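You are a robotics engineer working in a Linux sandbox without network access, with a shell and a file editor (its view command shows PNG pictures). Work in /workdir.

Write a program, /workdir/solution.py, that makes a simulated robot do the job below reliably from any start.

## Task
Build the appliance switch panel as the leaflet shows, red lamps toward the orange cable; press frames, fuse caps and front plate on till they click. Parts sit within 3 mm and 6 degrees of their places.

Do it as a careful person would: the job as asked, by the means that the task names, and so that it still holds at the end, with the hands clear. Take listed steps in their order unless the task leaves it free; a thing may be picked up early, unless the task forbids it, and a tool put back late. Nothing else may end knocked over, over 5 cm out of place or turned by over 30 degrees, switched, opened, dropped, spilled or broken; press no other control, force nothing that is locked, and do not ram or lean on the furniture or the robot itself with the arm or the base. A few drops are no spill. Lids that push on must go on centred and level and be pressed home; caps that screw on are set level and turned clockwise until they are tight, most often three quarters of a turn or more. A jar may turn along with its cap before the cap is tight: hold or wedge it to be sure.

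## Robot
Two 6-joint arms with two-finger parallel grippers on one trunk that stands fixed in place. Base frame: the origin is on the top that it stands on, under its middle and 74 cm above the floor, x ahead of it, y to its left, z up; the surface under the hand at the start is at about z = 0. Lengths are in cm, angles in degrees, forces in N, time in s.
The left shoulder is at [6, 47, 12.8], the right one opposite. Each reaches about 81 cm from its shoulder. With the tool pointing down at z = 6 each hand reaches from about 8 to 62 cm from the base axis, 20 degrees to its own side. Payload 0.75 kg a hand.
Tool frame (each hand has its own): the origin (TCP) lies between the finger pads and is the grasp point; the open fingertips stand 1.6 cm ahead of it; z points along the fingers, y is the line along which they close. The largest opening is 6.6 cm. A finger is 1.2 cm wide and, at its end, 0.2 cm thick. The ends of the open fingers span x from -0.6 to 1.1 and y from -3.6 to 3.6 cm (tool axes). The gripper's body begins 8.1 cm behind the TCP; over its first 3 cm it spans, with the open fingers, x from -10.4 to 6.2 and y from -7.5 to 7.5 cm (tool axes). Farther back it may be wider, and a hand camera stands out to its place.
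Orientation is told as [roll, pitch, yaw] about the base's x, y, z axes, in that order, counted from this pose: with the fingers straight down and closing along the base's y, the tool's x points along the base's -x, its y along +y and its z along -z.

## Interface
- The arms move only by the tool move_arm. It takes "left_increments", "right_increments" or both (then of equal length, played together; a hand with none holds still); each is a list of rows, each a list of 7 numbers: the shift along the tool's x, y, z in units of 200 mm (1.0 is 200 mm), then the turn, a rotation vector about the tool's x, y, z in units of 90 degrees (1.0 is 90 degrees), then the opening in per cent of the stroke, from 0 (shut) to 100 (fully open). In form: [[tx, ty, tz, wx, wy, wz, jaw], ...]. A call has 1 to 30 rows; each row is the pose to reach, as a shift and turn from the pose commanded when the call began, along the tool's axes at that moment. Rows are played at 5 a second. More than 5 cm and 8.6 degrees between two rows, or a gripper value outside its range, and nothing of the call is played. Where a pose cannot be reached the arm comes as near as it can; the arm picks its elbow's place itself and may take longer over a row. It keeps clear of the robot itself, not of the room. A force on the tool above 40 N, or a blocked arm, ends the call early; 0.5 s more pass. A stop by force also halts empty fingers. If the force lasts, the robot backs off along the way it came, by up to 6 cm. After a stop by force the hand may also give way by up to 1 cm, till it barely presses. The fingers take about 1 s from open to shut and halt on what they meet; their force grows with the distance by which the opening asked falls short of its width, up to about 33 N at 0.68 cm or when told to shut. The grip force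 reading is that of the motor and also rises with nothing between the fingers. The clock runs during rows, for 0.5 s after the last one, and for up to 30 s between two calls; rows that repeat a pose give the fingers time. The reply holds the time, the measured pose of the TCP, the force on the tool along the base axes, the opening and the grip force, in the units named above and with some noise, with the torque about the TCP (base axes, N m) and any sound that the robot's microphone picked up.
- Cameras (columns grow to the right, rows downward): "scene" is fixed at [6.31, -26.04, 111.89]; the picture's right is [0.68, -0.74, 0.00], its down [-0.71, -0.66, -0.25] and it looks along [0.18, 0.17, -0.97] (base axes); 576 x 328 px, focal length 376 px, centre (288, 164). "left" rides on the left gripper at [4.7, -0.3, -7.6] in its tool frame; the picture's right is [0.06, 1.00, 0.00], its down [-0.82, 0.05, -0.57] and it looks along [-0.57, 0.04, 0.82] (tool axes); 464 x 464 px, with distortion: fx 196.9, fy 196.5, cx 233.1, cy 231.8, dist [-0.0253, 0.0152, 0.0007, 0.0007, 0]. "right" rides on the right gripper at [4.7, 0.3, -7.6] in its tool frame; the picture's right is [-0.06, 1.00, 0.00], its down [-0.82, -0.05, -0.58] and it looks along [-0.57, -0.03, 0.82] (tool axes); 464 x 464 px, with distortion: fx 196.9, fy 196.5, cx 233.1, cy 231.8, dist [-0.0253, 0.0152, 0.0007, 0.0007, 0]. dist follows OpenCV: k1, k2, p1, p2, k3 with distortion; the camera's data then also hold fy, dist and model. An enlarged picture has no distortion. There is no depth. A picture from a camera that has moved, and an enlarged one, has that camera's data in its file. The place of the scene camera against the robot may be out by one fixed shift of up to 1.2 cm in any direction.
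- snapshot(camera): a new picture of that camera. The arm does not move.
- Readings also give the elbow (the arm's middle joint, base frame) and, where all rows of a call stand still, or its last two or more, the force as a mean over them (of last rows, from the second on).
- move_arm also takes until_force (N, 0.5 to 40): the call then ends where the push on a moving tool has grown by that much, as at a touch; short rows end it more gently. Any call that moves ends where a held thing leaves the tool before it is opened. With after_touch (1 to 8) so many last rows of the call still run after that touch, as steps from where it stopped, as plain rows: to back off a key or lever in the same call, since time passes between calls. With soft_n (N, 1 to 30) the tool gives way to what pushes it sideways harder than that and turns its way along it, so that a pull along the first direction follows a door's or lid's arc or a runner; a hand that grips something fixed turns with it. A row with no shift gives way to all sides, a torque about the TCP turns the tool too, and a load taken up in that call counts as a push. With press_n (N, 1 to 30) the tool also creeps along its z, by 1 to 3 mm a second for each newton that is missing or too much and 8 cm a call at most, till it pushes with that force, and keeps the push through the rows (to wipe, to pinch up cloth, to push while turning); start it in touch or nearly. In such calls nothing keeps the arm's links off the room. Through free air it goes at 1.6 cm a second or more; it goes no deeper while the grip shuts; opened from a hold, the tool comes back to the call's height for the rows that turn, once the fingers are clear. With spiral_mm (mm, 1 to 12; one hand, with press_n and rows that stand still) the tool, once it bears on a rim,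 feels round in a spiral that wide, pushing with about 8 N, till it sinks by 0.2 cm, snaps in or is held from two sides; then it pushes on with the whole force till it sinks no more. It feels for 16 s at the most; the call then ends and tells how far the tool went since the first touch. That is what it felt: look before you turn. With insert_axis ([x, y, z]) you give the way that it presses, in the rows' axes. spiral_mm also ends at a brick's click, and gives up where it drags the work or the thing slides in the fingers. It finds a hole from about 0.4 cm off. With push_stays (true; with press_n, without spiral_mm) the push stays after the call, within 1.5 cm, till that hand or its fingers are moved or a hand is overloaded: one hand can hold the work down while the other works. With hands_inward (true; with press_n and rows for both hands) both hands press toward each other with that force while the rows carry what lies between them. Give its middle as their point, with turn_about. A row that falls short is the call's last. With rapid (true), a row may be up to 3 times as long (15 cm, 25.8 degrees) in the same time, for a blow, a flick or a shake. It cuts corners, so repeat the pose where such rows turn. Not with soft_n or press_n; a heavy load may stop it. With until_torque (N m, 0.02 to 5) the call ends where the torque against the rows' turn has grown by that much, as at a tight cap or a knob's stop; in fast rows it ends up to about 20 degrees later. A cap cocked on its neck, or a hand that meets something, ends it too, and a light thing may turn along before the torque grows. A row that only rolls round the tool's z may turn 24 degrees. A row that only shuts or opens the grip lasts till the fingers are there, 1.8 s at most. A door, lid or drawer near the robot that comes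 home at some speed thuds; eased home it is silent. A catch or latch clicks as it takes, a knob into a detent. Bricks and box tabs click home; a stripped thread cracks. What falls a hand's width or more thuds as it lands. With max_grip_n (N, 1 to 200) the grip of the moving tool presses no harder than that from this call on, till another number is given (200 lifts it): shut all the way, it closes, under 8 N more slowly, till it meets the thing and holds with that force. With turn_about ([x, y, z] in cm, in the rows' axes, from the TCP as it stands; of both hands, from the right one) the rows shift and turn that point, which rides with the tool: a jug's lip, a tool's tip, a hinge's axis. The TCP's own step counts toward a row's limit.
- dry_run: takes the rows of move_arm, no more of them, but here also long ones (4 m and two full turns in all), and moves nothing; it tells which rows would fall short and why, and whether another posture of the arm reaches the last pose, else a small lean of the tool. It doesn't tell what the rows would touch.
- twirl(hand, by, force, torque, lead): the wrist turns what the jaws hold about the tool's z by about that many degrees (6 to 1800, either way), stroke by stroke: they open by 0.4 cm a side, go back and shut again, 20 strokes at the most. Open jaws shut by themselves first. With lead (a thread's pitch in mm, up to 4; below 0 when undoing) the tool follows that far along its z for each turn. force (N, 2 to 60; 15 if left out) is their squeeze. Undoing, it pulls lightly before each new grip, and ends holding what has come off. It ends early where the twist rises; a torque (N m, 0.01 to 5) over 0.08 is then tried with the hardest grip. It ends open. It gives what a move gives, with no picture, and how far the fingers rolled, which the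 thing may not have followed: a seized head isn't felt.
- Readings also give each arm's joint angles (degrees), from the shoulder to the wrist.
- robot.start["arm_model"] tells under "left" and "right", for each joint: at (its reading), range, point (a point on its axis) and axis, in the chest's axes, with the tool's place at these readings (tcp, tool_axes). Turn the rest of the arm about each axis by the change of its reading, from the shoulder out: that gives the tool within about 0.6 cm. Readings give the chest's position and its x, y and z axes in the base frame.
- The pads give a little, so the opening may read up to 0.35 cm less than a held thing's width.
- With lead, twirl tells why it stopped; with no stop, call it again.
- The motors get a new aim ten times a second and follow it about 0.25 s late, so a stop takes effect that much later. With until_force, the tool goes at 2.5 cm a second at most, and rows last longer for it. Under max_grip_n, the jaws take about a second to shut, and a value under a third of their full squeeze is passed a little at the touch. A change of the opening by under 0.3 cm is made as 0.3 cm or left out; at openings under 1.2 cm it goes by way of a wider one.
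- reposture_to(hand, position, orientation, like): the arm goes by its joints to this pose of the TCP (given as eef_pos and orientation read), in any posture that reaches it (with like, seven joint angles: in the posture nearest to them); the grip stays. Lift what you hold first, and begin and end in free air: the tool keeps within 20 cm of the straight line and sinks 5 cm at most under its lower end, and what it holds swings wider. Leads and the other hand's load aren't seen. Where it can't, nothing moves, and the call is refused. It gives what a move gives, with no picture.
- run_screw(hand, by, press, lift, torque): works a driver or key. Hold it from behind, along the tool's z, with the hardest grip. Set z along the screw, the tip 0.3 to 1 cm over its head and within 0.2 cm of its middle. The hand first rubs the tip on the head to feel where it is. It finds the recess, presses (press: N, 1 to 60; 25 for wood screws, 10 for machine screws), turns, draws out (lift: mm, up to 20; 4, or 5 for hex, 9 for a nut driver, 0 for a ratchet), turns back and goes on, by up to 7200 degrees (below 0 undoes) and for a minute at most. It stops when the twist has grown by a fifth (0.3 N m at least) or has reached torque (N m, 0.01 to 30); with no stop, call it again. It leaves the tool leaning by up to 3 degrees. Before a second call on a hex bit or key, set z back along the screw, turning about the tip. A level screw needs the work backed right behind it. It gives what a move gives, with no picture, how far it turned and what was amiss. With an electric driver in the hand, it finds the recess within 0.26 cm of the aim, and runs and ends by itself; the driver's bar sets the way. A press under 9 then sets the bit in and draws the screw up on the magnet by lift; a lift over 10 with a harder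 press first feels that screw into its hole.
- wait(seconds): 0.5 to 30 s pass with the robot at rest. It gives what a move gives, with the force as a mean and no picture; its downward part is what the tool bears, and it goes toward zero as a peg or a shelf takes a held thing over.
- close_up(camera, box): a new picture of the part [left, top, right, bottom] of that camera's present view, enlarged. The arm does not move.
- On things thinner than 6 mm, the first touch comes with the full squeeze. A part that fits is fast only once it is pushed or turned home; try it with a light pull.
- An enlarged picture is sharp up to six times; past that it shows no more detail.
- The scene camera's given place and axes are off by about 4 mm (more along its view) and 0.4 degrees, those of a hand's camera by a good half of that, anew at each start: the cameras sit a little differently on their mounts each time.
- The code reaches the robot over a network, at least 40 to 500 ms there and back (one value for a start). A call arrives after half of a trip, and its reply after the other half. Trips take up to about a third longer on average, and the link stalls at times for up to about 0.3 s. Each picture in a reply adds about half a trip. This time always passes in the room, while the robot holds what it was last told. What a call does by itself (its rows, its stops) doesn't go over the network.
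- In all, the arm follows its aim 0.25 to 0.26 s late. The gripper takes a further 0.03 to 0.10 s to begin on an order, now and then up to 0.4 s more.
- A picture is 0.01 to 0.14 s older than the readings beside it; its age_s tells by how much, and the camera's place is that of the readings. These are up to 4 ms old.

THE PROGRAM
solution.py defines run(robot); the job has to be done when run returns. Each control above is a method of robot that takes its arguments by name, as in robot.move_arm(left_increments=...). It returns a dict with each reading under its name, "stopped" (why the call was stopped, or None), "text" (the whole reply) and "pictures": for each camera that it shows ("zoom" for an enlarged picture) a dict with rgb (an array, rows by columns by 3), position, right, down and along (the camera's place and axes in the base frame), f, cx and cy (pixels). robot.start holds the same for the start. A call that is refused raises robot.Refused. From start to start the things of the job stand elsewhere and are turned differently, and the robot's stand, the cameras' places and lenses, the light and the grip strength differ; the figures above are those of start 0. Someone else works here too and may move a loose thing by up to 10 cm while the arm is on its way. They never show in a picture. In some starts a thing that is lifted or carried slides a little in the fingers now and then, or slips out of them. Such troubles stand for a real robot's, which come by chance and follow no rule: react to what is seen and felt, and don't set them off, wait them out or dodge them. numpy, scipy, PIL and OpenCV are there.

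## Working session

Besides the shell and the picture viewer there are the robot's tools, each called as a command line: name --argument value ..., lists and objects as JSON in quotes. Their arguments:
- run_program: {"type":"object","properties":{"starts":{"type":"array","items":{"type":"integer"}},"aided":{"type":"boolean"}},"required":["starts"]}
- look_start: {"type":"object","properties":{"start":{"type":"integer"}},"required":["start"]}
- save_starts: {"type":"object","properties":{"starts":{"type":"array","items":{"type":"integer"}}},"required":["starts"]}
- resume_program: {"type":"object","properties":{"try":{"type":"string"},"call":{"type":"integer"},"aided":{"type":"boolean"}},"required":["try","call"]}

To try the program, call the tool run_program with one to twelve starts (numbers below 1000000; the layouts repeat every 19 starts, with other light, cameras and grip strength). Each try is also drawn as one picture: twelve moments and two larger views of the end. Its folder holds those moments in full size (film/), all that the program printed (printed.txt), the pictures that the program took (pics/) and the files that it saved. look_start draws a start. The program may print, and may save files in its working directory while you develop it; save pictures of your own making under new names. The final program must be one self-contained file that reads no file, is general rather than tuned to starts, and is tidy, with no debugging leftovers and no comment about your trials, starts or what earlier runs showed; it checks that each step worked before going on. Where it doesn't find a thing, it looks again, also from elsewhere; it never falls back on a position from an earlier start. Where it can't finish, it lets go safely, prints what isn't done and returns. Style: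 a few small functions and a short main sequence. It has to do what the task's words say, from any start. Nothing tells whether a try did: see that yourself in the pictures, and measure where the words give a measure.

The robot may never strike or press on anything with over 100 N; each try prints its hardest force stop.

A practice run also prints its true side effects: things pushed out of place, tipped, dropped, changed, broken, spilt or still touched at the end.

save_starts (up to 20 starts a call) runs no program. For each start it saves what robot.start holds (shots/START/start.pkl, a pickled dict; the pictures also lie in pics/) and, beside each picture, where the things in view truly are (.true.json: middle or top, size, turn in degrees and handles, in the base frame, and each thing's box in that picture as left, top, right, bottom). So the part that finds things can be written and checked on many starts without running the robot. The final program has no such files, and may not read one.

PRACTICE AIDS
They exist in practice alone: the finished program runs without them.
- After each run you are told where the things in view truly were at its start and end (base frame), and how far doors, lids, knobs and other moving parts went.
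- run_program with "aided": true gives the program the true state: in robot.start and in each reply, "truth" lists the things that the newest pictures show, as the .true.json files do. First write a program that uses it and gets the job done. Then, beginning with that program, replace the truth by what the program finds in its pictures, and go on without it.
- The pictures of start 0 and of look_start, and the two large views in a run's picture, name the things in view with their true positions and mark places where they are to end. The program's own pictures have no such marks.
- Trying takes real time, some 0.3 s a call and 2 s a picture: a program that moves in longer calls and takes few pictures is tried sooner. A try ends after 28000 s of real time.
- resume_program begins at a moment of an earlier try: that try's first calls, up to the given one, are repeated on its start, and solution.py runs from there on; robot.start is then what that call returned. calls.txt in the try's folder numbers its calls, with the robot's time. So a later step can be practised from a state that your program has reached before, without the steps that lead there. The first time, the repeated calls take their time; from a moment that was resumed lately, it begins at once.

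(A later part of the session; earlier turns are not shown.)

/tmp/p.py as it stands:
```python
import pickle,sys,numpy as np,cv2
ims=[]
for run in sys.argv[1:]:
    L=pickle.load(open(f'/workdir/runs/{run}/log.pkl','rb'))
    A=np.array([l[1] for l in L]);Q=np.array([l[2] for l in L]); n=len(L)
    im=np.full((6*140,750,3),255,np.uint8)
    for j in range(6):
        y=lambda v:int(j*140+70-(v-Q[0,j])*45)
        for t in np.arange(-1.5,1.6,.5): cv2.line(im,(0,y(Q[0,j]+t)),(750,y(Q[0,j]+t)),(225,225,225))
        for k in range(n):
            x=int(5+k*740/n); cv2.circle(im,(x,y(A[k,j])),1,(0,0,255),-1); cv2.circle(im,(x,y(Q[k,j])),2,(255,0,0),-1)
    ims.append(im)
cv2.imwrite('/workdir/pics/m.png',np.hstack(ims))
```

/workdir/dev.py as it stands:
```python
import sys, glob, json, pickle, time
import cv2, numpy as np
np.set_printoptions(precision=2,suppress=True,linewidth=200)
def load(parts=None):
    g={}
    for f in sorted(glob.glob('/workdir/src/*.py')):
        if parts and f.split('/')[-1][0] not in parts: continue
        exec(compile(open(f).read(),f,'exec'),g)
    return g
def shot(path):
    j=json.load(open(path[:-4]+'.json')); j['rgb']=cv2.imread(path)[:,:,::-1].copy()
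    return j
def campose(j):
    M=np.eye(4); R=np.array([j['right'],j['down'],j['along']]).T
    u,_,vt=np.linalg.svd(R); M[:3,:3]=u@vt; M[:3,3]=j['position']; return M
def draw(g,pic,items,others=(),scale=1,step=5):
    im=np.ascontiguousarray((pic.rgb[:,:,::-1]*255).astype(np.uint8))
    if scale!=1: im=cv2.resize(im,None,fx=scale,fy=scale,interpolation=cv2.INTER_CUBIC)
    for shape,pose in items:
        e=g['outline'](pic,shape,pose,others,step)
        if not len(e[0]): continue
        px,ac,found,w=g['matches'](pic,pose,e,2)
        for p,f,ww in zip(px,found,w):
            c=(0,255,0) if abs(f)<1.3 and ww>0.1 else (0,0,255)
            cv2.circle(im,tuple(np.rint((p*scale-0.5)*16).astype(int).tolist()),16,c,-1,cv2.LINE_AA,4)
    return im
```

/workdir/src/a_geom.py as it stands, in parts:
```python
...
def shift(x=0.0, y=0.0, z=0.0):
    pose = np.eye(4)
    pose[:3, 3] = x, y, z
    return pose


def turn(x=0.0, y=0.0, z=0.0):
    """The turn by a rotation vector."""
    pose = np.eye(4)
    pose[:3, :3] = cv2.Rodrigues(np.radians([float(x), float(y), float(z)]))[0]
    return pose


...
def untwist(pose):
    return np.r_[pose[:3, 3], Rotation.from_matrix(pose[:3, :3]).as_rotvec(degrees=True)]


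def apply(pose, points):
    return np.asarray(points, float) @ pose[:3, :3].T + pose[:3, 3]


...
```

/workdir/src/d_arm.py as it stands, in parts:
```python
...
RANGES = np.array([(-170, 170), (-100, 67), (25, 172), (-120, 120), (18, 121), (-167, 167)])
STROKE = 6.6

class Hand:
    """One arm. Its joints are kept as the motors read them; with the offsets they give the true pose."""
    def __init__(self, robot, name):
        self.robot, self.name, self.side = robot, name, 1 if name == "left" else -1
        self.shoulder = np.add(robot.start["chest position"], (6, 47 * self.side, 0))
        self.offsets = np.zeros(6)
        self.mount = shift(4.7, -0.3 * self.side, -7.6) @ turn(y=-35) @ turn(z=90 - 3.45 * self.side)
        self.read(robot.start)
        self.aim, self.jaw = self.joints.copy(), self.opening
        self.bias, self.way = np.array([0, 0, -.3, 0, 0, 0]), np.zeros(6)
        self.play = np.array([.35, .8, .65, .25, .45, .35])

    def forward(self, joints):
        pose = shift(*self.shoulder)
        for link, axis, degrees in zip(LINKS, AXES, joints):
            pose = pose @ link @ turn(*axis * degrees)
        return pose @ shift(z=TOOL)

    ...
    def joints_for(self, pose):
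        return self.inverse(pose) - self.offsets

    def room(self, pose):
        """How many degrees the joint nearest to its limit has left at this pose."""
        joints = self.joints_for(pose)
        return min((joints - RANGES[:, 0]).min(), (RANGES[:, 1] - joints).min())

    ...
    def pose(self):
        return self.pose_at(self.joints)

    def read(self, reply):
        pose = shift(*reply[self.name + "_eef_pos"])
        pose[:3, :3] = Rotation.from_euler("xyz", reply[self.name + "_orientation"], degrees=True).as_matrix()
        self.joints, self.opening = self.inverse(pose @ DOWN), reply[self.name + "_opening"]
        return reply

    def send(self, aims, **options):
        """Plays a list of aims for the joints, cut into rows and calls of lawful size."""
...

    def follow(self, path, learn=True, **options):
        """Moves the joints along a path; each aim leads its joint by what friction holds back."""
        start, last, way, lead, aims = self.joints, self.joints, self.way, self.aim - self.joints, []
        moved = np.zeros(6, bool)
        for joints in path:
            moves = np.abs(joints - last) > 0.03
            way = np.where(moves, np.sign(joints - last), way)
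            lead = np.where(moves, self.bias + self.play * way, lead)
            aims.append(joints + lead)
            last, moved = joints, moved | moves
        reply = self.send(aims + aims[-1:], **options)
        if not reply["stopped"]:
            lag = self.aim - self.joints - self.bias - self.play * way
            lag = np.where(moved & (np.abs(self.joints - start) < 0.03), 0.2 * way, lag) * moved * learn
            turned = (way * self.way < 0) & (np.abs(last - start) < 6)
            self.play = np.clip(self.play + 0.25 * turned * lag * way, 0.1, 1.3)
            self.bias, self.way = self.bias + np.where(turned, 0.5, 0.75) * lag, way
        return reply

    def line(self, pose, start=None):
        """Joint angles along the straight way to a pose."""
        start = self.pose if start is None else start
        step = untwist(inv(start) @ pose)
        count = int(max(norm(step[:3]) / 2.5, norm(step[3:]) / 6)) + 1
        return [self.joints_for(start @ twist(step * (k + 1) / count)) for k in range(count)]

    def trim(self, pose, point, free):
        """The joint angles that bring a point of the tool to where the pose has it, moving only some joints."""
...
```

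run_program --starts '[2,3]'

```text
start 2: the program ran to its end; ended at 156 s after 174 calls; force stops 0; side effects: none; picture: runs/011_start2/film.png
truly, at the start (base frame, cm): fridge switch module middle [16.4, 15.3, 1.9], turned 75.0 degrees; fuse module middle [37.1, -22.0, 3.3], turned 102.0 degrees; cartridge fuse middle [23.0, -15.1, 2.5], turned -90.0 degrees; fuse module middle [45.9, -21.7, 3.3], turned 72.0 degrees; cartridge fuse middle [23.0, -22.3, 2.5], turned -90.0 degrees; washer switch module middle [26.9, 36.7, 3.1], turned -77.0 degrees; fuse module middle [30.6, -39.3, 3.3], turned 77.0 degrees; cartridge fuse middle [23.0, -18.7, 2.5], turned -90.0 degrees; hob switch module middle [27.5, 22.8, 3.1], turned -77.0 degrees; fuse module middle [34.7, -32.3, 3.3], turned -171.0 degrees; cartridge fuse middle [23.0, -25.9, 2.5], turned -90.0 degrees; grid frame middle [45.5, 22.0, 2.3], turned -90.0 degrees; grid frame middle [36.7, 22.0, 2.3], turned -90.0 degrees; fuse cap middle [27.7, -14.0, 2.1], turned -90.0 degrees; fuse cap middle [27.7, -19.2, 2.1], turned -90.0 degrees; fuse cap middle [27.7, -24.4, 2.1], turned -90.0 degrees
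truly, at the end (base frame, cm): fuse module middle [37.1, -22.0, 3.3], turned 102.0 degrees; cartridge fuse middle [23.0, -15.1, 2.5], turned -90.0 degrees; hood switch module middle [14.8, 33.7, 1.2], turned -147.0 degrees; fuse module middle [45.9, -21.7, 3.3], turned 72.0 degrees; washer switch module middle [26.9, 36.7, 3.1], turned -77.0 degrees; fuse module middle [30.6, -39.3, 3.3], turned 77.0 degrees; hob switch module middle [27.5, 22.8, 3.1], turned -77.0 degrees; fuse module middle [34.7, -32.3, 3.3], turned -171.0 degrees; cartridge fuse middle [23.0, -25.9, 2.5], turned -90.0 degrees; grid frame middle [45.5, 22.0, 2.3], turned -90.0 degrees; grid frame middle [36.7, 22.0, 2.3], turned -90.0 degrees; fuse cap middle [27.7, -14.0, 2.1], turned -90.0 degrees; fuse cap middle [27.7, -19.2, 2.1], turned -90.0 degrees; fuse cap middle [27.7, -24.4, 2.1], turned -90.0 degrees; fuse cap middle [27.7, -29.6, 2.1], turned -90.0 degrees; front plate middle [45.5, -32.5, 3.9], turned -90.0 degrees

start 3: the program ran to its end; ended at 162 s after 174 calls; force stops 0; side effects: none; picture: runs/011_start3/film.png
truly, at the start (base frame, cm): fridge switch module middle [20.2, 12.9, 3.1], turned 158.0 degrees; fuse module middle [34.3, -14.0, 3.3], turned -86.0 degrees; cartridge fuse middle [23.0, -15.1, 2.5], turned -90.0 degrees; hood switch module middle [20.5, 28.4, 3.1], turned 91.0 degrees; fuse module middle [36.2, -19.6, 3.3], turned -113.0 degrees; cartridge fuse middle [23.0, -22.3, 2.5], turned -90.0 degrees; washer switch module middle [13.7, 6.0, 1.9], turned -71.0 degrees; fuse module middle [31.1, -40.3, 3.3], turned 50.0 degrees; cartridge fuse middle [23.0, -18.7, 2.5], turned -90.0 degrees; hob switch module middle [24.7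, 19.0, 3.1], turned 82.0 degrees; fuse module middle [32.3, -30.2, 3.3], turned 15.0 degrees; cartridge fuse middle [23.0, -25.9, 2.5], turned -90.0 degrees; grid frame middle [45.5, 22.0, 2.3], turned -90.0 degrees; grid frame middle [36.7, 22.0, 2.3], turned -90.0 degrees; fuse cap middle [27.7, -14.0, 2.1], turned -90.0 degrees; fuse cap middle [27.7, -19.2, 2.1], turned -90.0 degrees
truly, at the end (base frame, cm): fridge switch module middle [20.2, 12.9, 3.1], turned 158.0 degrees; fuse module middle [34.3, -14.0, 3.3], turned -86.0 degrees; cartridge fuse middle [23.0, -15.1, 2.5], turned -90.0 degrees; hood switch module middle [20.5, 28.4, 3.1], turned 91.0 degrees; fuse module middle [36.2, -19.6, 3.3], turned -113.0 degrees; washer switch module middle [13.7, 6.0, 1.9], turned -71.0 degrees; fuse module middle [31.1, -40.3, 3.3], turned 50.0 degrees; hob switch module middle [24.7, 19.0, 3.1], turned 82.0 degrees; grid frame middle [45.5, 22.0, 2.3], turned -90.0 degrees; grid frame middle [36.7, 22.0, 2.3], turned -90.0 degrees; fuse cap middle [27.7, -14.0, 2.1], turned -90.0 degrees; fuse cap middle [27.7, -19.2, 2.1], turned -90.0 degrees; fuse cap middle [27.7, -24.4, 2.1], turned -90.0 degrees; fuse cap middle [27.7, -29.6, 2.1], turned -90.0 degrees; front plate middle [45.5, -32.5, 3.9], turned -90.0 degrees; switch box middle [34.5, 1.0, 4.3], turned -90.0 degrees
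```

```bash
cd /workdir; python3 /tmp/p.py 011_start2 011_start3
```

```text
(no output)
```

View /workdir/pics/m.png

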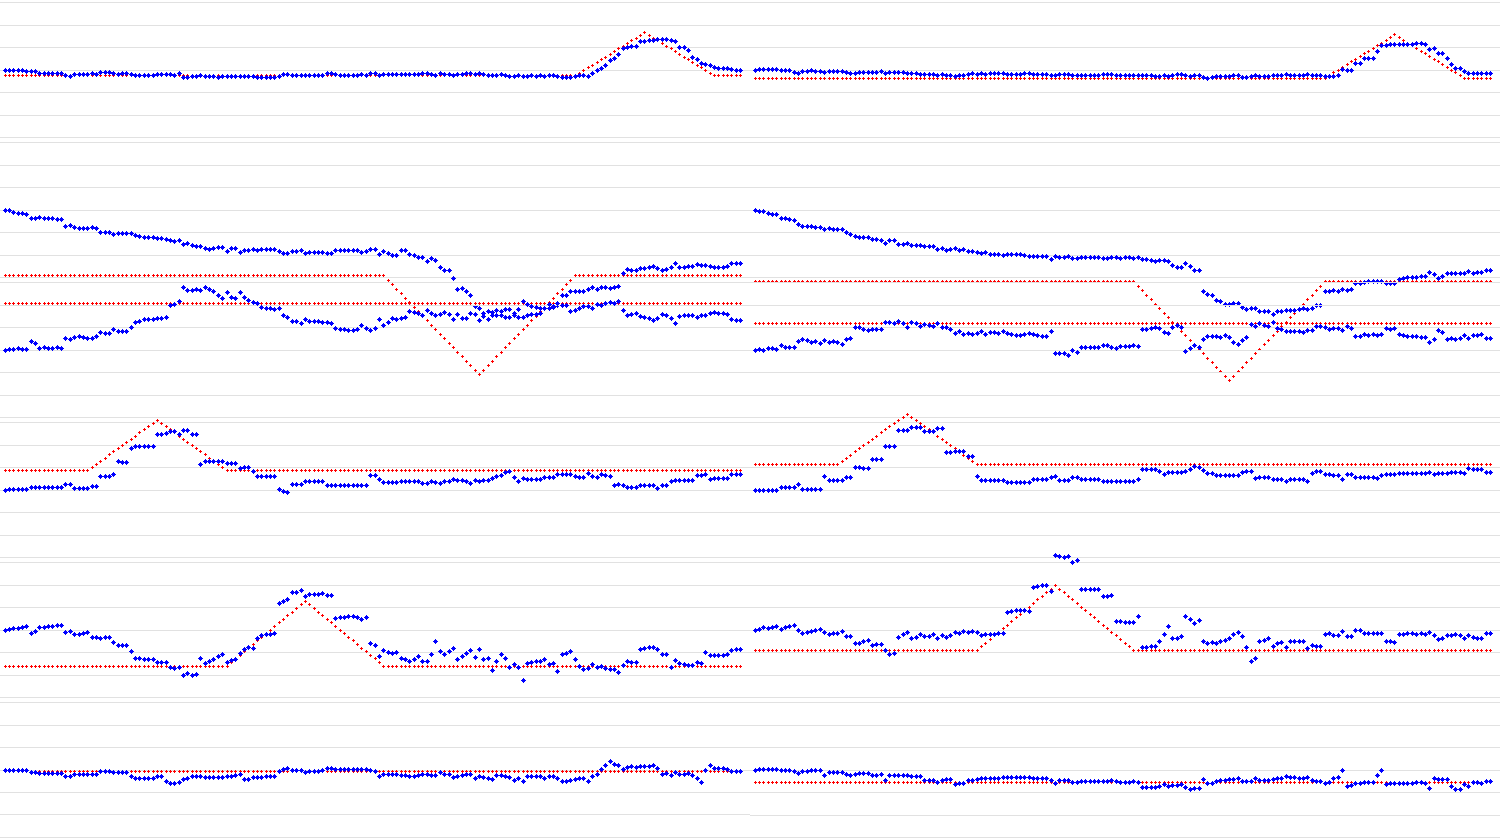

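```bash
cd /workdir; cat > /tmp/p2.py <<'E'
import sys; sys.path.insert(0,'/workdir')
from dev import *
g=load('abcd'); globals().update(g)
class R: start=pickle.load(open('/workdir/shots/2/start.pkl','rb'))
h=Hand(R,'right')
ims=[]
for run in sys.argv[1:]:
    L=pickle.load(open(f'/workdir/runs/{run}/log.pkl','rb'))
    P0=h.forward(L[0][2])
    f=lambda q:np.r_[(h.forward(q)[:3,3]-P0[:3,3])*10/4,untwist(h.forward(q)@inv(P0))[3:]]
    A=np.array([f(l[1]) for l in L]);Q=np.array([f(l[2]) for l in L]); n=len(L)
    im=np.full((6*140,750,3),255,np.uint8)
    for j in range(6):
        y=lambda v:int(j*140+70-(v-np.median(Q[:,j]))*40)
        for t in np.arange(-1.5,1.6,.5): cv2.line(im,(0,y(np.median(Q[:,j])+t)),(750,y(np.median(Q[:,j])+t)),(225,225,225))
        for k in range(n):
            x=int(5+k*740/n); cv2.circle(im,(x,y(A[k,j])),1,(0,0,255),-1); cv2.circle(im,(x,y(Q[k,j])),2,(255,0,0),-1)
    ims.append(im)
cv2.imwrite('/workdir/pics/m.png',np.hstack(ims))
for l in L[50:75]: print(l[0],l[2],l[4],l[5])
E
python3 /tmp/p2.py 011_start2 011_start3
```

```text
j3 [ 59.3   27.92  67.43   6.59  74.3  -31.35] [59.3, 28.0, 0.0, 67.3, 6.6, 74.3, -31.4] [-1.0, -1.6, -0.9]
j3 [ 59.28  27.91  67.44   6.15  74.28 -31.34] [59.3, 28.0, 0.0, 67.3, 6.1, 74.3, -31.4] [0.1, 2.2, -0.4]
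j4 [ 59.29  27.87  67.49   6.06  74.22 -31.31] [59.3, 28.0, 0.0, 67.3, 6.1, 74.3, -31.4] [1.6, 3.2, -0.1]
j4 [ 59.29  27.9   67.44   6.06  74.24 -31.31] [59.3, 28.0, 0.0, 67.3, 6.1, 74.3, -31.4] [0.3, 1.8, -0.6]
j4 [ 59.29  27.87  67.47   6.06  74.24 -31.3 ] [59.3, 28.0, 0.0, 67.3, 6.1, 74.3, -31.4] [2.1, 1.1, -0.9]
j4 [ 59.29  27.87  67.47   6.06  74.24 -31.3 ] [59.3, 28.0, 0.0, 67.3, 6.1, 74.3, -31.4] [0.9, 0.6, -1.3]
j4 [ 59.29  27.87  67.46   6.06  74.25 -31.3 ] [59.3, 28.0, 0.0, 67.3, 6.1, 74.3, -31.4] [0.5, 1.3, -1.0]
j4 [ 59.3   27.83  67.49   6.06  74.25 -31.3 ] [59.3, 27.9, 0.0, 67.3, 6.1, 74.3, -31.4] [1.5, 1.7, -0.1]
j4 [ 59.29  27.86  67.44   6.02  74.73 -31.29] [59.3, 27.9, 0.0, 67.3, 6.1, 74.8, -31.4] [-1.6, -3.5, -2.2]
j4 [ 59.29  27.85  67.42   6.02  74.75 -31.29] [59.3, 27.9, 0.0, 67.3, 6.1, 74.8, -31.4] [-0.3, -1.4, 0.1]
j4 [ 59.29  27.85  67.41   6.02  74.76 -31.29] [59.3, 27.9, 0.0, 67.3, 6.1, 74.8, -31.4] [2.1, 2.7, 1.0]
j4 [ 59.29  27.85  67.41   6.02  74.76 -31.29] [59.3, 27.9, 0.0, 67.3, 6.1, 74.8, -31.4] [2.2, 2.4, 0.5]
j4 [ 59.3   27.84  67.42   6.02  74.75 -31.28] [59.3, 27.9, 0.0, 67.3, 6.1, 74.8, -31.4] [2.1, 1.4, 0.7]
j4 [ 59.29  27.82  67.46   6.02  74.74 -31.29] [59.3, 27.9, 0.0, 67.4, 6.1, 74.8, -31.4] [2.2, 4.6, 1.3]
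j4 [ 59.28  27.82  67.43   6.07  75.27 -31.3 ] [59.3, 27.9, 0.0, 67.3, 6.1, 75.3, -31.4] [-3.1, -3.1, -2.8]
j4 [ 59.27  27.83  67.4    6.07  75.3  -31.31] [59.3, 27.9, 0.0, 67.3, 6.1, 75.3, -31.4] [0.1, 1.3, -0.1]
j4 [ 59.27  27.82  67.38   6.07  75.32 -31.31] [59.3, 27.9, 0.0, 67.3, 6.1, 75.3, -31.4] [-0.3, 0.5, -0.3]
j4 [ 59.27  27.82  67.38   6.07  75.32 -31.31] [59.3, 27.9, 0.0, 67.3, 6.1, 75.3, -31.4] [1.0, 0.4, -1.0]
j4 [ 59.25  27.76  67.49   6.13  75.19 -31.35] [59.3, 27.9, 0.0, 67.3, 6.1, 75.3, -31.4] [-0.3, 1.8, 0.2]
j4 [ 59.25  27.81  67.01   6.15  75.98 -31.41] [59.2, 27.9, 0.0, 66.9, 6.1, 76.0, -31.4] [-2.7, -5.1, -2.0]
j4 [ 59.28  27.8   67.     6.06  75.96 -31.36] [59.2, 27.9, 0.0, 66.9, 6.1, 76.0, -31.4] [0.9, 1.7, 0.3]
j4 [ 59.28  27.8   67.01   6.06  75.94 -31.36] [59.2, 27.9, 0.0, 66.9, 6.1, 76.0, -31.4] [1.1, 1.3, 0.6]
j4 [ 59.28  27.82  66.96   6.06  75.97 -31.35] [59.2, 27.9, 0.0, 66.9, 6.1, 76.0, -31.4] [-1.0, -2.5, -1.7]
j4 [ 59.25  27.76  67.06   6.12  75.84 -31.4 ] [59.2, 27.9, 0.0, 66.9, 6.1, 76.0, -31.4] [-1.5, -2.3, -0.6]
j4 [ 59.26  27.78  67.02   6.11  75.87 -31.39] [59.2, 27.9, 0.0, 66.9, 6.1, 76.0, -31.4] [-2.6, -4.1, -0.8]
```

View /workdir/pics/m.png

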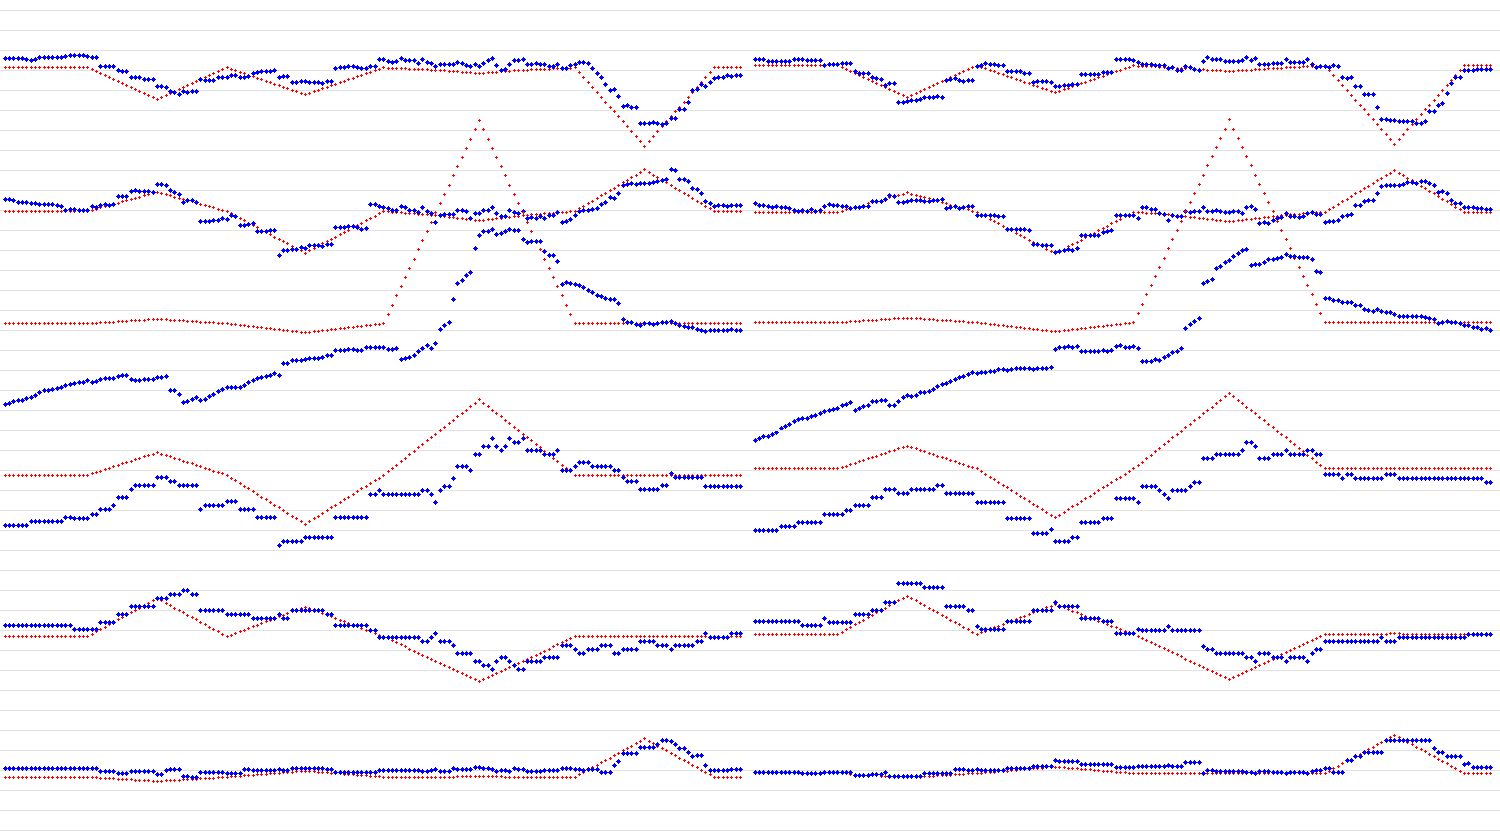

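```bash
cd /workdir; cat > solution.py <<'E'
import sys; sys.path.insert(0,'/workdir')
import os; os.environ['OMP_NUM_THREADS']='1'
from dev import *
g=load('abcd'); globals().update(g); cv2.setNumThreads(1)
def run(robot):
    st=int(os.path.basename(os.getcwd()).split('start')[1].split('_')[0])
    log=[]
    H={n:Hand(robot,n) for n in('left','right')}
    for h in H.values(): h.follow(h.line(shift(30,38*h.side,28)@DOWN))
    h=H['right']
    P=shift(31,0,14)@turn(x=12)@turn(z=90)@DOWN
    h.follow([h.joints_for(shift(z=6)@P)]); h.follow(h.line(P))
    def rec(tag,r): log.append((tag,h.aim.copy(),h.joints.copy(),r['time'],r['right_joint angles'],r['right_contact_force']))
    E=np.eye(6)
    ex={0:3*E[5],1:-.5*E[1],2:-1.2*(E[3]+E[4]),3:None}[st%4]
    def go(a):
        if ex is None: return h.send([a]*8)
        return h.send([a+ex,a,a])
    for k in range(10): rec('zero',go(h.aim))
    for j,s,n in((3,.07,14),(4,.08,18),(0,.06,12)):
        for d in [1]*n+[-1]*n:
            rec(f'j{j}',go(h.aim+s*d*E[j]))
    pickle.dump(log,open('log.pkl','wb'))
E
sed -i 's/750/375/g; s/740/368/' /tmp/p.py
```

```text
(no output)
```

run_program --starts '[4,5,6,7]'

```text
start 4: the program ran to its end; ended at 137 s after 102 calls; force stops 0; side effects: none; picture: runs/012_start4/film.png
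truly, at the start (base frame, cm): fridge switch module middle [17.2, 25.3, 2.4], turned -63.0 degrees; fuse module middle [34.3, -9.0, 3.3], turned -86.0 degrees; cartridge fuse middle [23.0, -10.1, 2.5], turned -90.0 degrees; hood switch module middle [15.5, 11.8, 1.2], turned -156.0 degrees; fuse module middle [35.7, -14.8, 3.3], turned -116.0 degrees; cartridge fuse middle [23.0, -17.3, 2.5], turned -90.0 degrees; washer switch module middle [16.3, -6.5, 1.9], turned -62.0 degrees; fuse module middle [32.2, -24.0, 3.3], turned 170.0 degrees; cartridge fuse middle [23.0, -13.7, 2.5], turned -90.0 degrees; hob switch module middle [20.1, 33.7, 3.1], turned -86.0 degrees; fuse module middle [32.5, -34.4, 3.3], turned 145.0 degrees; cartridge fuse middle [23.0, -20.9, 2.5], turned -90.0 degrees; grid frame middle [45.5, 27.0, 2.3], turned -90.0 degrees; grid frame middle [36.7, 27.0, 2.3], turned -90.0 degrees; fuse cap middle [27.7, -9.0, 2.1], turned -90.0 degrees; fuse cap middle [27.7, -14.2, 2.1], turned -90.0 degrees
truly, at the end (base frame, cm): fridge switch module middle [17.2, 25.3, 2.4], turned -63.0 degrees; fuse module middle [34.3, -9.0, 3.3], turned -86.0 degrees; cartridge fuse middle [23.0, -10.1, 2.5], turned -90.0 degrees; hood switch module middle [15.5, 11.8, 1.2], turned -156.0 degrees; fuse module middle [35.7, -14.8, 3.3], turned -116.0 degrees; washer switch module middle [16.3, -6.5, 1.9], turned -62.0 degrees; fuse module middle [32.2, -24.0, 3.3], turned 170.0 degrees; hob switch module middle [20.1, 33.7, 3.1], turned -86.0 degrees; grid frame middle [45.5, 27.0, 2.3], turned -90.0 degrees; grid frame middle [36.7, 27.0, 2.3], turned -90.0 degrees; fuse cap middle [27.7, -9.0, 2.1], turned -90.0 degrees; fuse cap middle [27.7, -14.2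, 2.1], turned -90.0 degrees; front plate middle [45.5, -27.5, 3.9], turned -90.0 degrees; switch box middle [34.5, 6.0, 4.3], turned -90.0 degrees; switch kit board middle [35.5, 6.0, 2.1], turned -90.0 degrees; switch leaflet middle [62.5, 6.0, 13.3], turned -90.0 degrees

start 5: the program ran to its end; ended at 126 s after 102 calls; force stops 0; side effects: none; picture: runs/012_start5/film.png
truly, at the start (base frame, cm): fridge switch module middle [16.0, 13.1, 1.9], turned -25.0 degrees; fuse module middle [34.3, -9.0, 3.3], turned -86.0 degrees; cartridge fuse middle [23.0, -10.1, 2.5], turned -90.0 degrees; hood switch module middle [15.5, 25.3, 1.9], turned -58.0 degrees; fuse module middle [33.9, -14.6, 3.3], turned -89.0 degrees; cartridge fuse middle [23.0, -17.3, 2.5], turned -90.0 degrees; washer switch module middle [20.8, 16.6, 3.1], turned 178.0 degrees; fuse module middle [34.3, -20.2, 3.3], turned -92.0 degrees; cartridge fuse middle [23.0, -13.7, 2.5], turned -90.0 degrees; hob switch module middle [23.1, 31.4, 3.1], turned -1.0 degrees; fuse module middle [32.1, -29.7, 3.3], turned -2.0 degrees; cartridge fuse middle [23.0, -20.9, 2.5], turned -90.0 degrees; grid frame middle [45.5, 27.0, 2.3], turned -90.0 degrees; grid frame middle [36.7, 27.0, 2.3], turned -90.0 degrees; fuse cap middle [27.0, -7.3, 2.1], turned -127.0 degrees; fuse cap middle [27.7, -14.2, 2.1], turned -90.0 degrees
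truly, at the end (base frame, cm): fridge switch module middle [16.0, 13.1, 1.9], turned -25.0 degrees; fuse module middle [34.3, -9.0, 3.3], turned -86.0 degrees; hood switch module middle [15.5, 25.3, 1.9], turned -58.0 degrees; fuse module middle [33.9, -14.6, 3.3], turned -89.0 degrees; washer switch module middle [20.8, 16.6, 3.1], turned 178.0 degrees; fuse module middle [34.3, -20.2, 3.3], turned -92.0 degrees; hob switch module middle [23.1, 31.4, 3.1], turned -1.0 degrees; grid frame middle [45.5, 27.0, 2.3], turned -90.0 degrees; grid frame middle [36.7, 27.0, 2.3], turned -90.0 degrees; fuse cap middle [27.0, -7.3, 2.1], turned -127.0 degrees; fuse cap middle [27.7, -14.2, 2.1], turned -90.0 degrees; fuse cap middle [27.7, -19.4, 2.1], turned -90.0 degrees; fuse cap middle [27.7, -24.6, 2.1], turned -90.0 degrees; front plate middle [45.5, -27.5, 3.9], turned -90.0 degrees; switch box middle [34.5, 6.0, 4.3], turned -90.0 degrees; switch kit board middle [35.5, 6.0, 2.1], turned -90.0 degrees

start 6: the program ran to its end; ended at 153 s after 102 calls; force stops 0; side effects: none; picture: runs/012_start6/film.png
truly, at the start (base frame, cm): fridge switch module middle [15.0, 14.2, 1.9], turned 4.0 degrees; fuse module middle [34.3, -9.0, 3.3], turned -86.0 degrees; cartridge fuse middle [23.0, -10.1, 2.5], turned -90.0 degrees; hood switch module middle [26.8, 42.8, 3.1], turned -141.0 degrees; fuse module middle [33.9, -14.6, 3.3], turned -89.0 degrees; cartridge fuse middle [23.0, -17.3, 2.5], turned -90.0 degrees; washer switch module middle [17.4, 26.5, 2.4], turned 106.0 degrees; fuse module middle [34.3, -20.2, 3.3], turned -92.0 degrees; cartridge fuse middle [23.0, -13.7, 2.5], turned -90.0 degrees; hob switch module middle [15.7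, 7.9, 1.2], turned 150.0 degrees; fuse module middle [33.5, -29.8, 3.3], turned 62.0 degrees; cartridge fuse middle [23.0, -20.9, 2.5], turned -90.0 degrees; grid frame middle [45.5, 27.0, 2.3], turned -90.0 degrees; grid frame middle [36.7, 27.0, 2.3], turned -90.0 degrees; fuse cap middle [27.7, -9.0, 2.1], turned -90.0 degrees; fuse cap middle [27.7, -14.2, 2.1], turned -90.0 degrees
truly, at the end (base frame, cm): fridge switch module middle [15.0, 14.2, 1.9], turned 4.0 degrees; fuse module middle [34.3, -9.0, 3.3], turned -86.0 degrees; hood switch module middle [26.8, 42.8, 3.1], turned -141.0 degrees; fuse module middle [33.9, -14.6, 3.3], turned -89.0 degrees; washer switch module middle [17.4, 26.5, 2.4], turned 106.0 degrees; fuse module middle [34.3, -20.2, 3.3], turned -92.0 degrees; hob switch module middle [15.7, 7.9, 1.2], turned 150.0 degrees; fuse module middle [33.5, -29.8, 3.3], turned 62.0 degrees; grid frame middle [45.5, 27.0, 2.3], turned -90.0 degrees; grid frame middle [36.7, 27.0, 2.3], turned -90.0 degrees; fuse cap middle [27.7, -9.0, 2.1], turned -90.0 degrees; fuse cap middle [27.7, -14.2, 2.1], turned -90.0 degrees; fuse cap middle [27.7, -19.4, 2.1], turned -90.0 degrees; fuse cap middle [27.7, -24.6, 2.1], turned -90.0 degrees; front plate middle [45.5, -27.5, 3.9], turned -90.0 degrees; switch box middle [34.5, 6.0, 4.3], turned -90.0 degrees

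start 7: the program ran to its end; ended at 224 s after 102 calls; force stops 0; side effects: none; picture: runs/012_start7/film.png
truly, at the start (base frame, cm): fridge switch module middle [13.3, 6.5, 1.9], turned 13.0 degrees; fuse module middle [32.3, -35.7, 3.3], turned -103.0 degrees; cartridge fuse middle [23.0, -15.1, 2.5], turned -90.0 degrees; hood switch module middle [15.3, 20.1, 1.9], turned -98.0 degrees; fuse module middle [35.2, -15.5, 3.3], turned 142.0 degrees; cartridge fuse middle [23.0, -22.3, 2.5], turned -90.0 degrees; washer switch module middle [22.0, 17.9, 3.1], turned -65.0 degrees; fuse module middle [34.3, -25.2, 3.3], turned -92.0 degrees; cartridge fuse middle [23.0, -18.7, 2.5], turned -90.0 degrees; hob switch module middle [21.3, 28.8, 3.1], turned -122.0 degrees; fuse module middle [33.9, -30.8, 3.3], turned -95.0 degrees; cartridge fuse middle [23.0, -25.9, 2.5], turned -90.0 degrees; grid frame middle [45.5, 22.0, 2.3], turned -90.0 degrees; grid frame middle [36.7, 22.0, 2.3], turned -90.0 degrees; fuse cap middle [27.7, -14.0, 2.1], turned -90.0 degrees; fuse cap middle [27.7, -19.2, 2.1], turned -90.0 degrees
truly, at the end (base frame, cm): fridge switch module middle [13.3, 6.5, 1.9], turned 13.0 degrees; cartridge fuse middle [23.0, -15.1, 2.5], turned -90.0 degrees; hood switch module middle [15.3, 20.1, 1.9], turned -98.0 degrees; fuse module middle [35.2, -15.5, 3.3], turned 142.0 degrees; cartridge fuse middle [23.0, -22.3, 2.5], turned -90.0 degrees; washer switch module middle [22.0, 17.9, 3.1], turned -65.0 degrees; fuse module middle [34.3, -25.2, 3.3], turned -92.0 degrees; cartridge fuse middle [23.0, -18.7, 2.5], turned -90.0 degrees; hob switch module middle [21.3, 28.8, 3.1], turned -122.0 degrees; fuse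 module middle [33.9, -30.8, 3.3], turned -95.0 degrees; grid frame middle [45.5, 22.0, 2.3], turned -90.0 degrees; grid frame middle [36.7, 22.0, 2.3], turned -90.0 degrees; fuse cap middle [27.7, -14.0, 2.1], turned -90.0 degrees; fuse cap middle [27.7, -19.2, 2.1], turned -90.0 degrees; fuse cap middle [27.7, -24.4, 2.1], turned -90.0 degrees; fuse cap middle [27.7, -29.6, 2.1], turned -90.0 degrees
```

```bash
cd /workdir; python3 /tmp/p.py 012_start4 012_start5 012_start6 012_start7
```

```text
(no output)
```

View /workdir/pics/m.png

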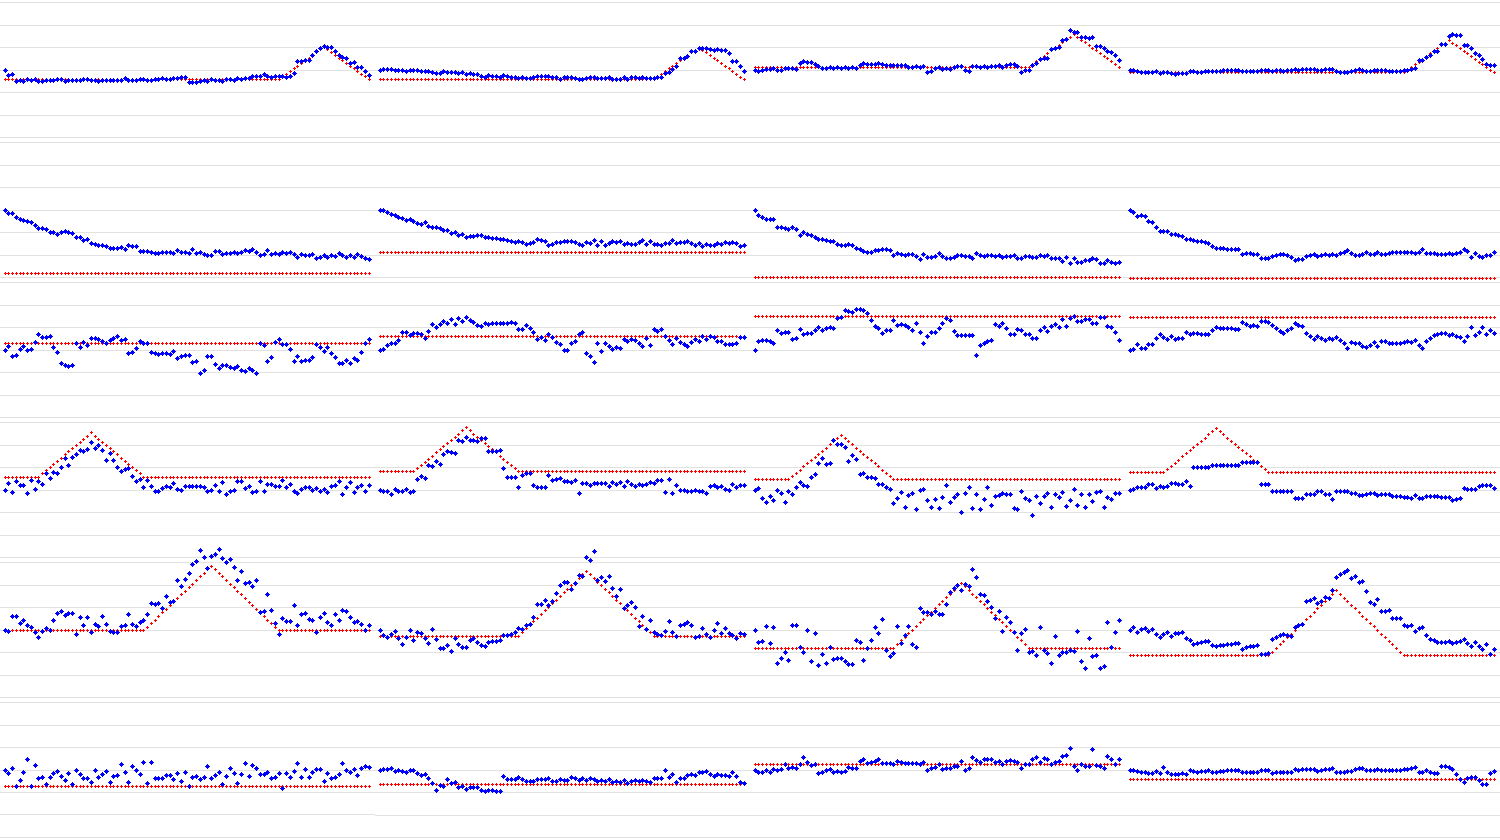

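```bash
cd /workdir; cat > /tmp/p3.py <<'E'
import sys; sys.path.insert(0,'/workdir')
from dev import *
g=load('abcd'); globals().update(g)
class R: start=pickle.load(open('/workdir/shots/2/start.pkl','rb'))
h=Hand(R,'right')
ims=[]
for run in sys.argv[1:]:
    L=pickle.load(open(f'/workdir/runs/{run}/log.pkl','rb'))
    P0=h.forward(L[0][2])
    f=lambda q:(apply(h.forward(q),[0,0,3])-apply(P0,[0,0,3]))*10
    A=np.array([f(l[1]) for l in L]);Q=np.array([f(l[2]) for l in L]); n=len(L)
    e=Q-A; print(run,'sd',e[15:].std(0),'step sd',np.diff(e,axis=0).std(0))
    im=np.full((3*200,375,3),255,np.uint8)
    for j in range(3):
        y=lambda v:int(j*200+100-(v-np.median(Q[:,j]))*14)
        for t in np.arange(-6,6.1,1): cv2.line(im,(0,y(np.median(Q[:,j])+t)),(750,y(np.median(Q[:,j])+t)),(225,225,225))
        for k in range(n):
            x=int(5+k*368/n); cv2.circle(im,(x,y(A[k,j])),1,(0,0,255),-1); cv2.circle(im,(x,y(Q[k,j])),2,(255,0,0),-1)
    ims.append(im)
cv2.imwrite('/workdir/pics/m.png',np.hstack(ims))
E
python3 /tmp/p3.py 012_start4 012_start5 012_start6 012_start7; sed -n 5,12p runs/012_start7/calls.txt;  sed -n 5,12p runs/012_start5/calls.txt
```

```text
012_start4 sd [0.55 0.63 1.84] step sd [0.49 0.54 0.63]
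012_start5 sd [0.91 0.66 1.82] step sd [0.49 0.51 0.36]
012_start6 sd [1.07 0.87 1.75] step sd [0.97 1.21 0.57]
012_start7 sd [0.69 0.63 1.17] step sd [0.35 0.31 0.18]
5 12.5 s move_arm
6 14.7 s move_arm
7 16.9 s move_arm
8 19.0 s move_arm
9 21.2 s move_arm
10 23.4 s move_arm
11 25.6 s move_arm
12 27.8 s move_arm
5 11.9 s move_arm
6 13.0 s move_arm
7 14.2 s move_arm
8 15.4 s move_arm
9 16.5 s move_arm
10 17.7 s move_arm
11 18.9 s move_arm
12 20.0 s move_arm
```

View /workdir/pics/m.png

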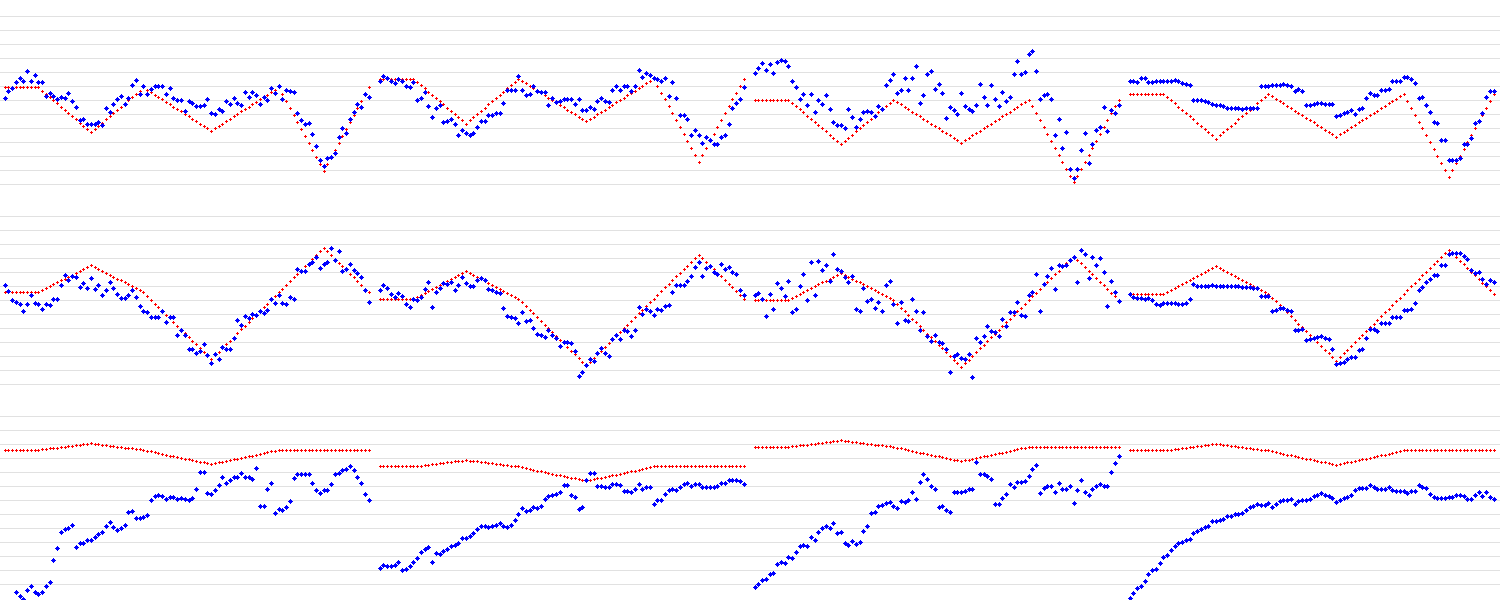

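```bash
cd /workdir; python3 - <<'E'
s=open('/workdir/src/d_arm.py').read()
a=s.index('    def follow(');b=s.index('    def line(')
s=s[:a]+'''    def follow(self, path, **options):
        """Moves the joints along a path; each aim leads its joint by what friction holds back."""
        last, way, lead, aims, moved = self.joints, self.way, self.aim - self.joints, [], np.zeros(6, bool)
        for joints in path:
            moves = np.abs(joints - last) > 0.02
            way = np.where(moves, np.sign(joints - last), way)
            lead = np.where(moves, self.bias + FRICTION * way, lead)
            aims.append(joints + lead)
            last, moved = joints, moved | moves
        reply = self.send(aims[:-1] + [aims[-1] + WIGGLE, aims[-1], aims[-1]], **options)
        if not reply["stopped"]:
            self.bias += GAIN * moved * (self.aim - self.joints - self.bias - FRICTION * way)
            self.way = way
        return reply

'''+s[b:]
s=s.replace("        self.play = np.array([.35, .8, .65, .25, .45, .35])\n","")
s=s.replace("STROKE = 6.6","FRICTION = np.array([.15, .75, .5, .08, .12, .1])\nWIGGLE = np.array([0, 0, 0, 0, 0, 2.])\nGAIN = 0.6\nSTROKE = 6.6")
open('/workdir/src/d_arm.py','w').write(s)
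E
cat > solution.py <<'E'
import sys; sys.path.insert(0,'/workdir')
import os; os.environ['OMP_NUM_THREADS']='1'
from dev import *
g=load('abcd'); globals().update(g); cv2.setNumThreads(1)
def run(robot):
    st=int(os.path.basename(os.getcwd()).split('start')[1].split('_')[0])
    rng=np.random.default_rng(5); log=[]; f=open('log.txt','w')
    if st%2: g['WIGGLE'][:]=[0,-.4,0,0,0,0]
    H={n:Hand(robot,n) for n in('left','right')}
    for h in H.values(): h.follow(h.line(shift(30,38*h.side,28)@DOWN))
    for h in H.values():
        for k in range(8):
            while True:
                P=shift(rng.uniform(29,38),rng.uniform(-10,10),14)@turn(x=-h.side*rng.uniform(0,30))@turn(z=rng.choice([-90,90]))@DOWN
                if h.room(shift(z=6)@P)>0 and abs(h.joints_for(P)[5]-h.joints[5])<200: break
            pt=np.array([.25,0,3.5])
            def err(T): return np.r_[(apply(h.pose,pt)-apply(T,pt))*10,untwist(h.pose@inv(T))[3:]]
            r=h.follow([h.joints_for(shift(z=6)@P)]); print(h.name,'far ',err(shift(z=6)@P),h.joints_for(P),file=f)
            T=shift(z=1.5)@P
            h.follow(h.line(T)); print('     near',err(T),h.joints-h.joints_for(T),file=f)
            T=shift(z=.6)@P
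            h.follow(h.line(T)); print('     close',err(T),h.joints-h.joints_for(T),file=f)
            for i in range(3):
                T=shift(z=apply(h.pose,pt)[2]-apply(P,pt)[2])@P
                q=h.trim(T,pt,[1,3,4,5]); q[1]=h.joints[1]; q0=h.joints
                h.follow([q]); print(f'     trim{i}',err(T),'want',q-q0,'got',h.joints-q0,file=f)
            T=h.pose; h.read(robot.wait(seconds=1)); print('     wait',err(T),file=f)
            T=shift(z=-.5)@P
            q=h.trim(T,pt,[1,3,4,5]); q0=h.joints
            h.follow([q]); print('     down',err(T),'want',q-q0,'got',h.joints-q0,'bias',h.bias,file=f)
            h.follow(h.line(shift(z=6)@P)); f.flush()
        h.follow([h.joints_for(shift(30,38*h.side,28)@DOWN)])
E
cat > /tmp/st.sh <<'E'
for r in "$@"; do echo $r; for k in far near close trim0 trim1 trim2 wait down; do cat /workdir/runs/$r/log.txt | grep -o "$k *\[[^]]*\]" | sed 's/.*\[//; s/\]//' | awk -v k=$k '{for(i=1;i<=6;i++)s[i]+=$i*$i;n++}END{printf k;for(i=1;i<=6;i++)printf " %.2f",sqrt(s[i]/n);print ""}'; done; done
E
```

```text
(no output)
```

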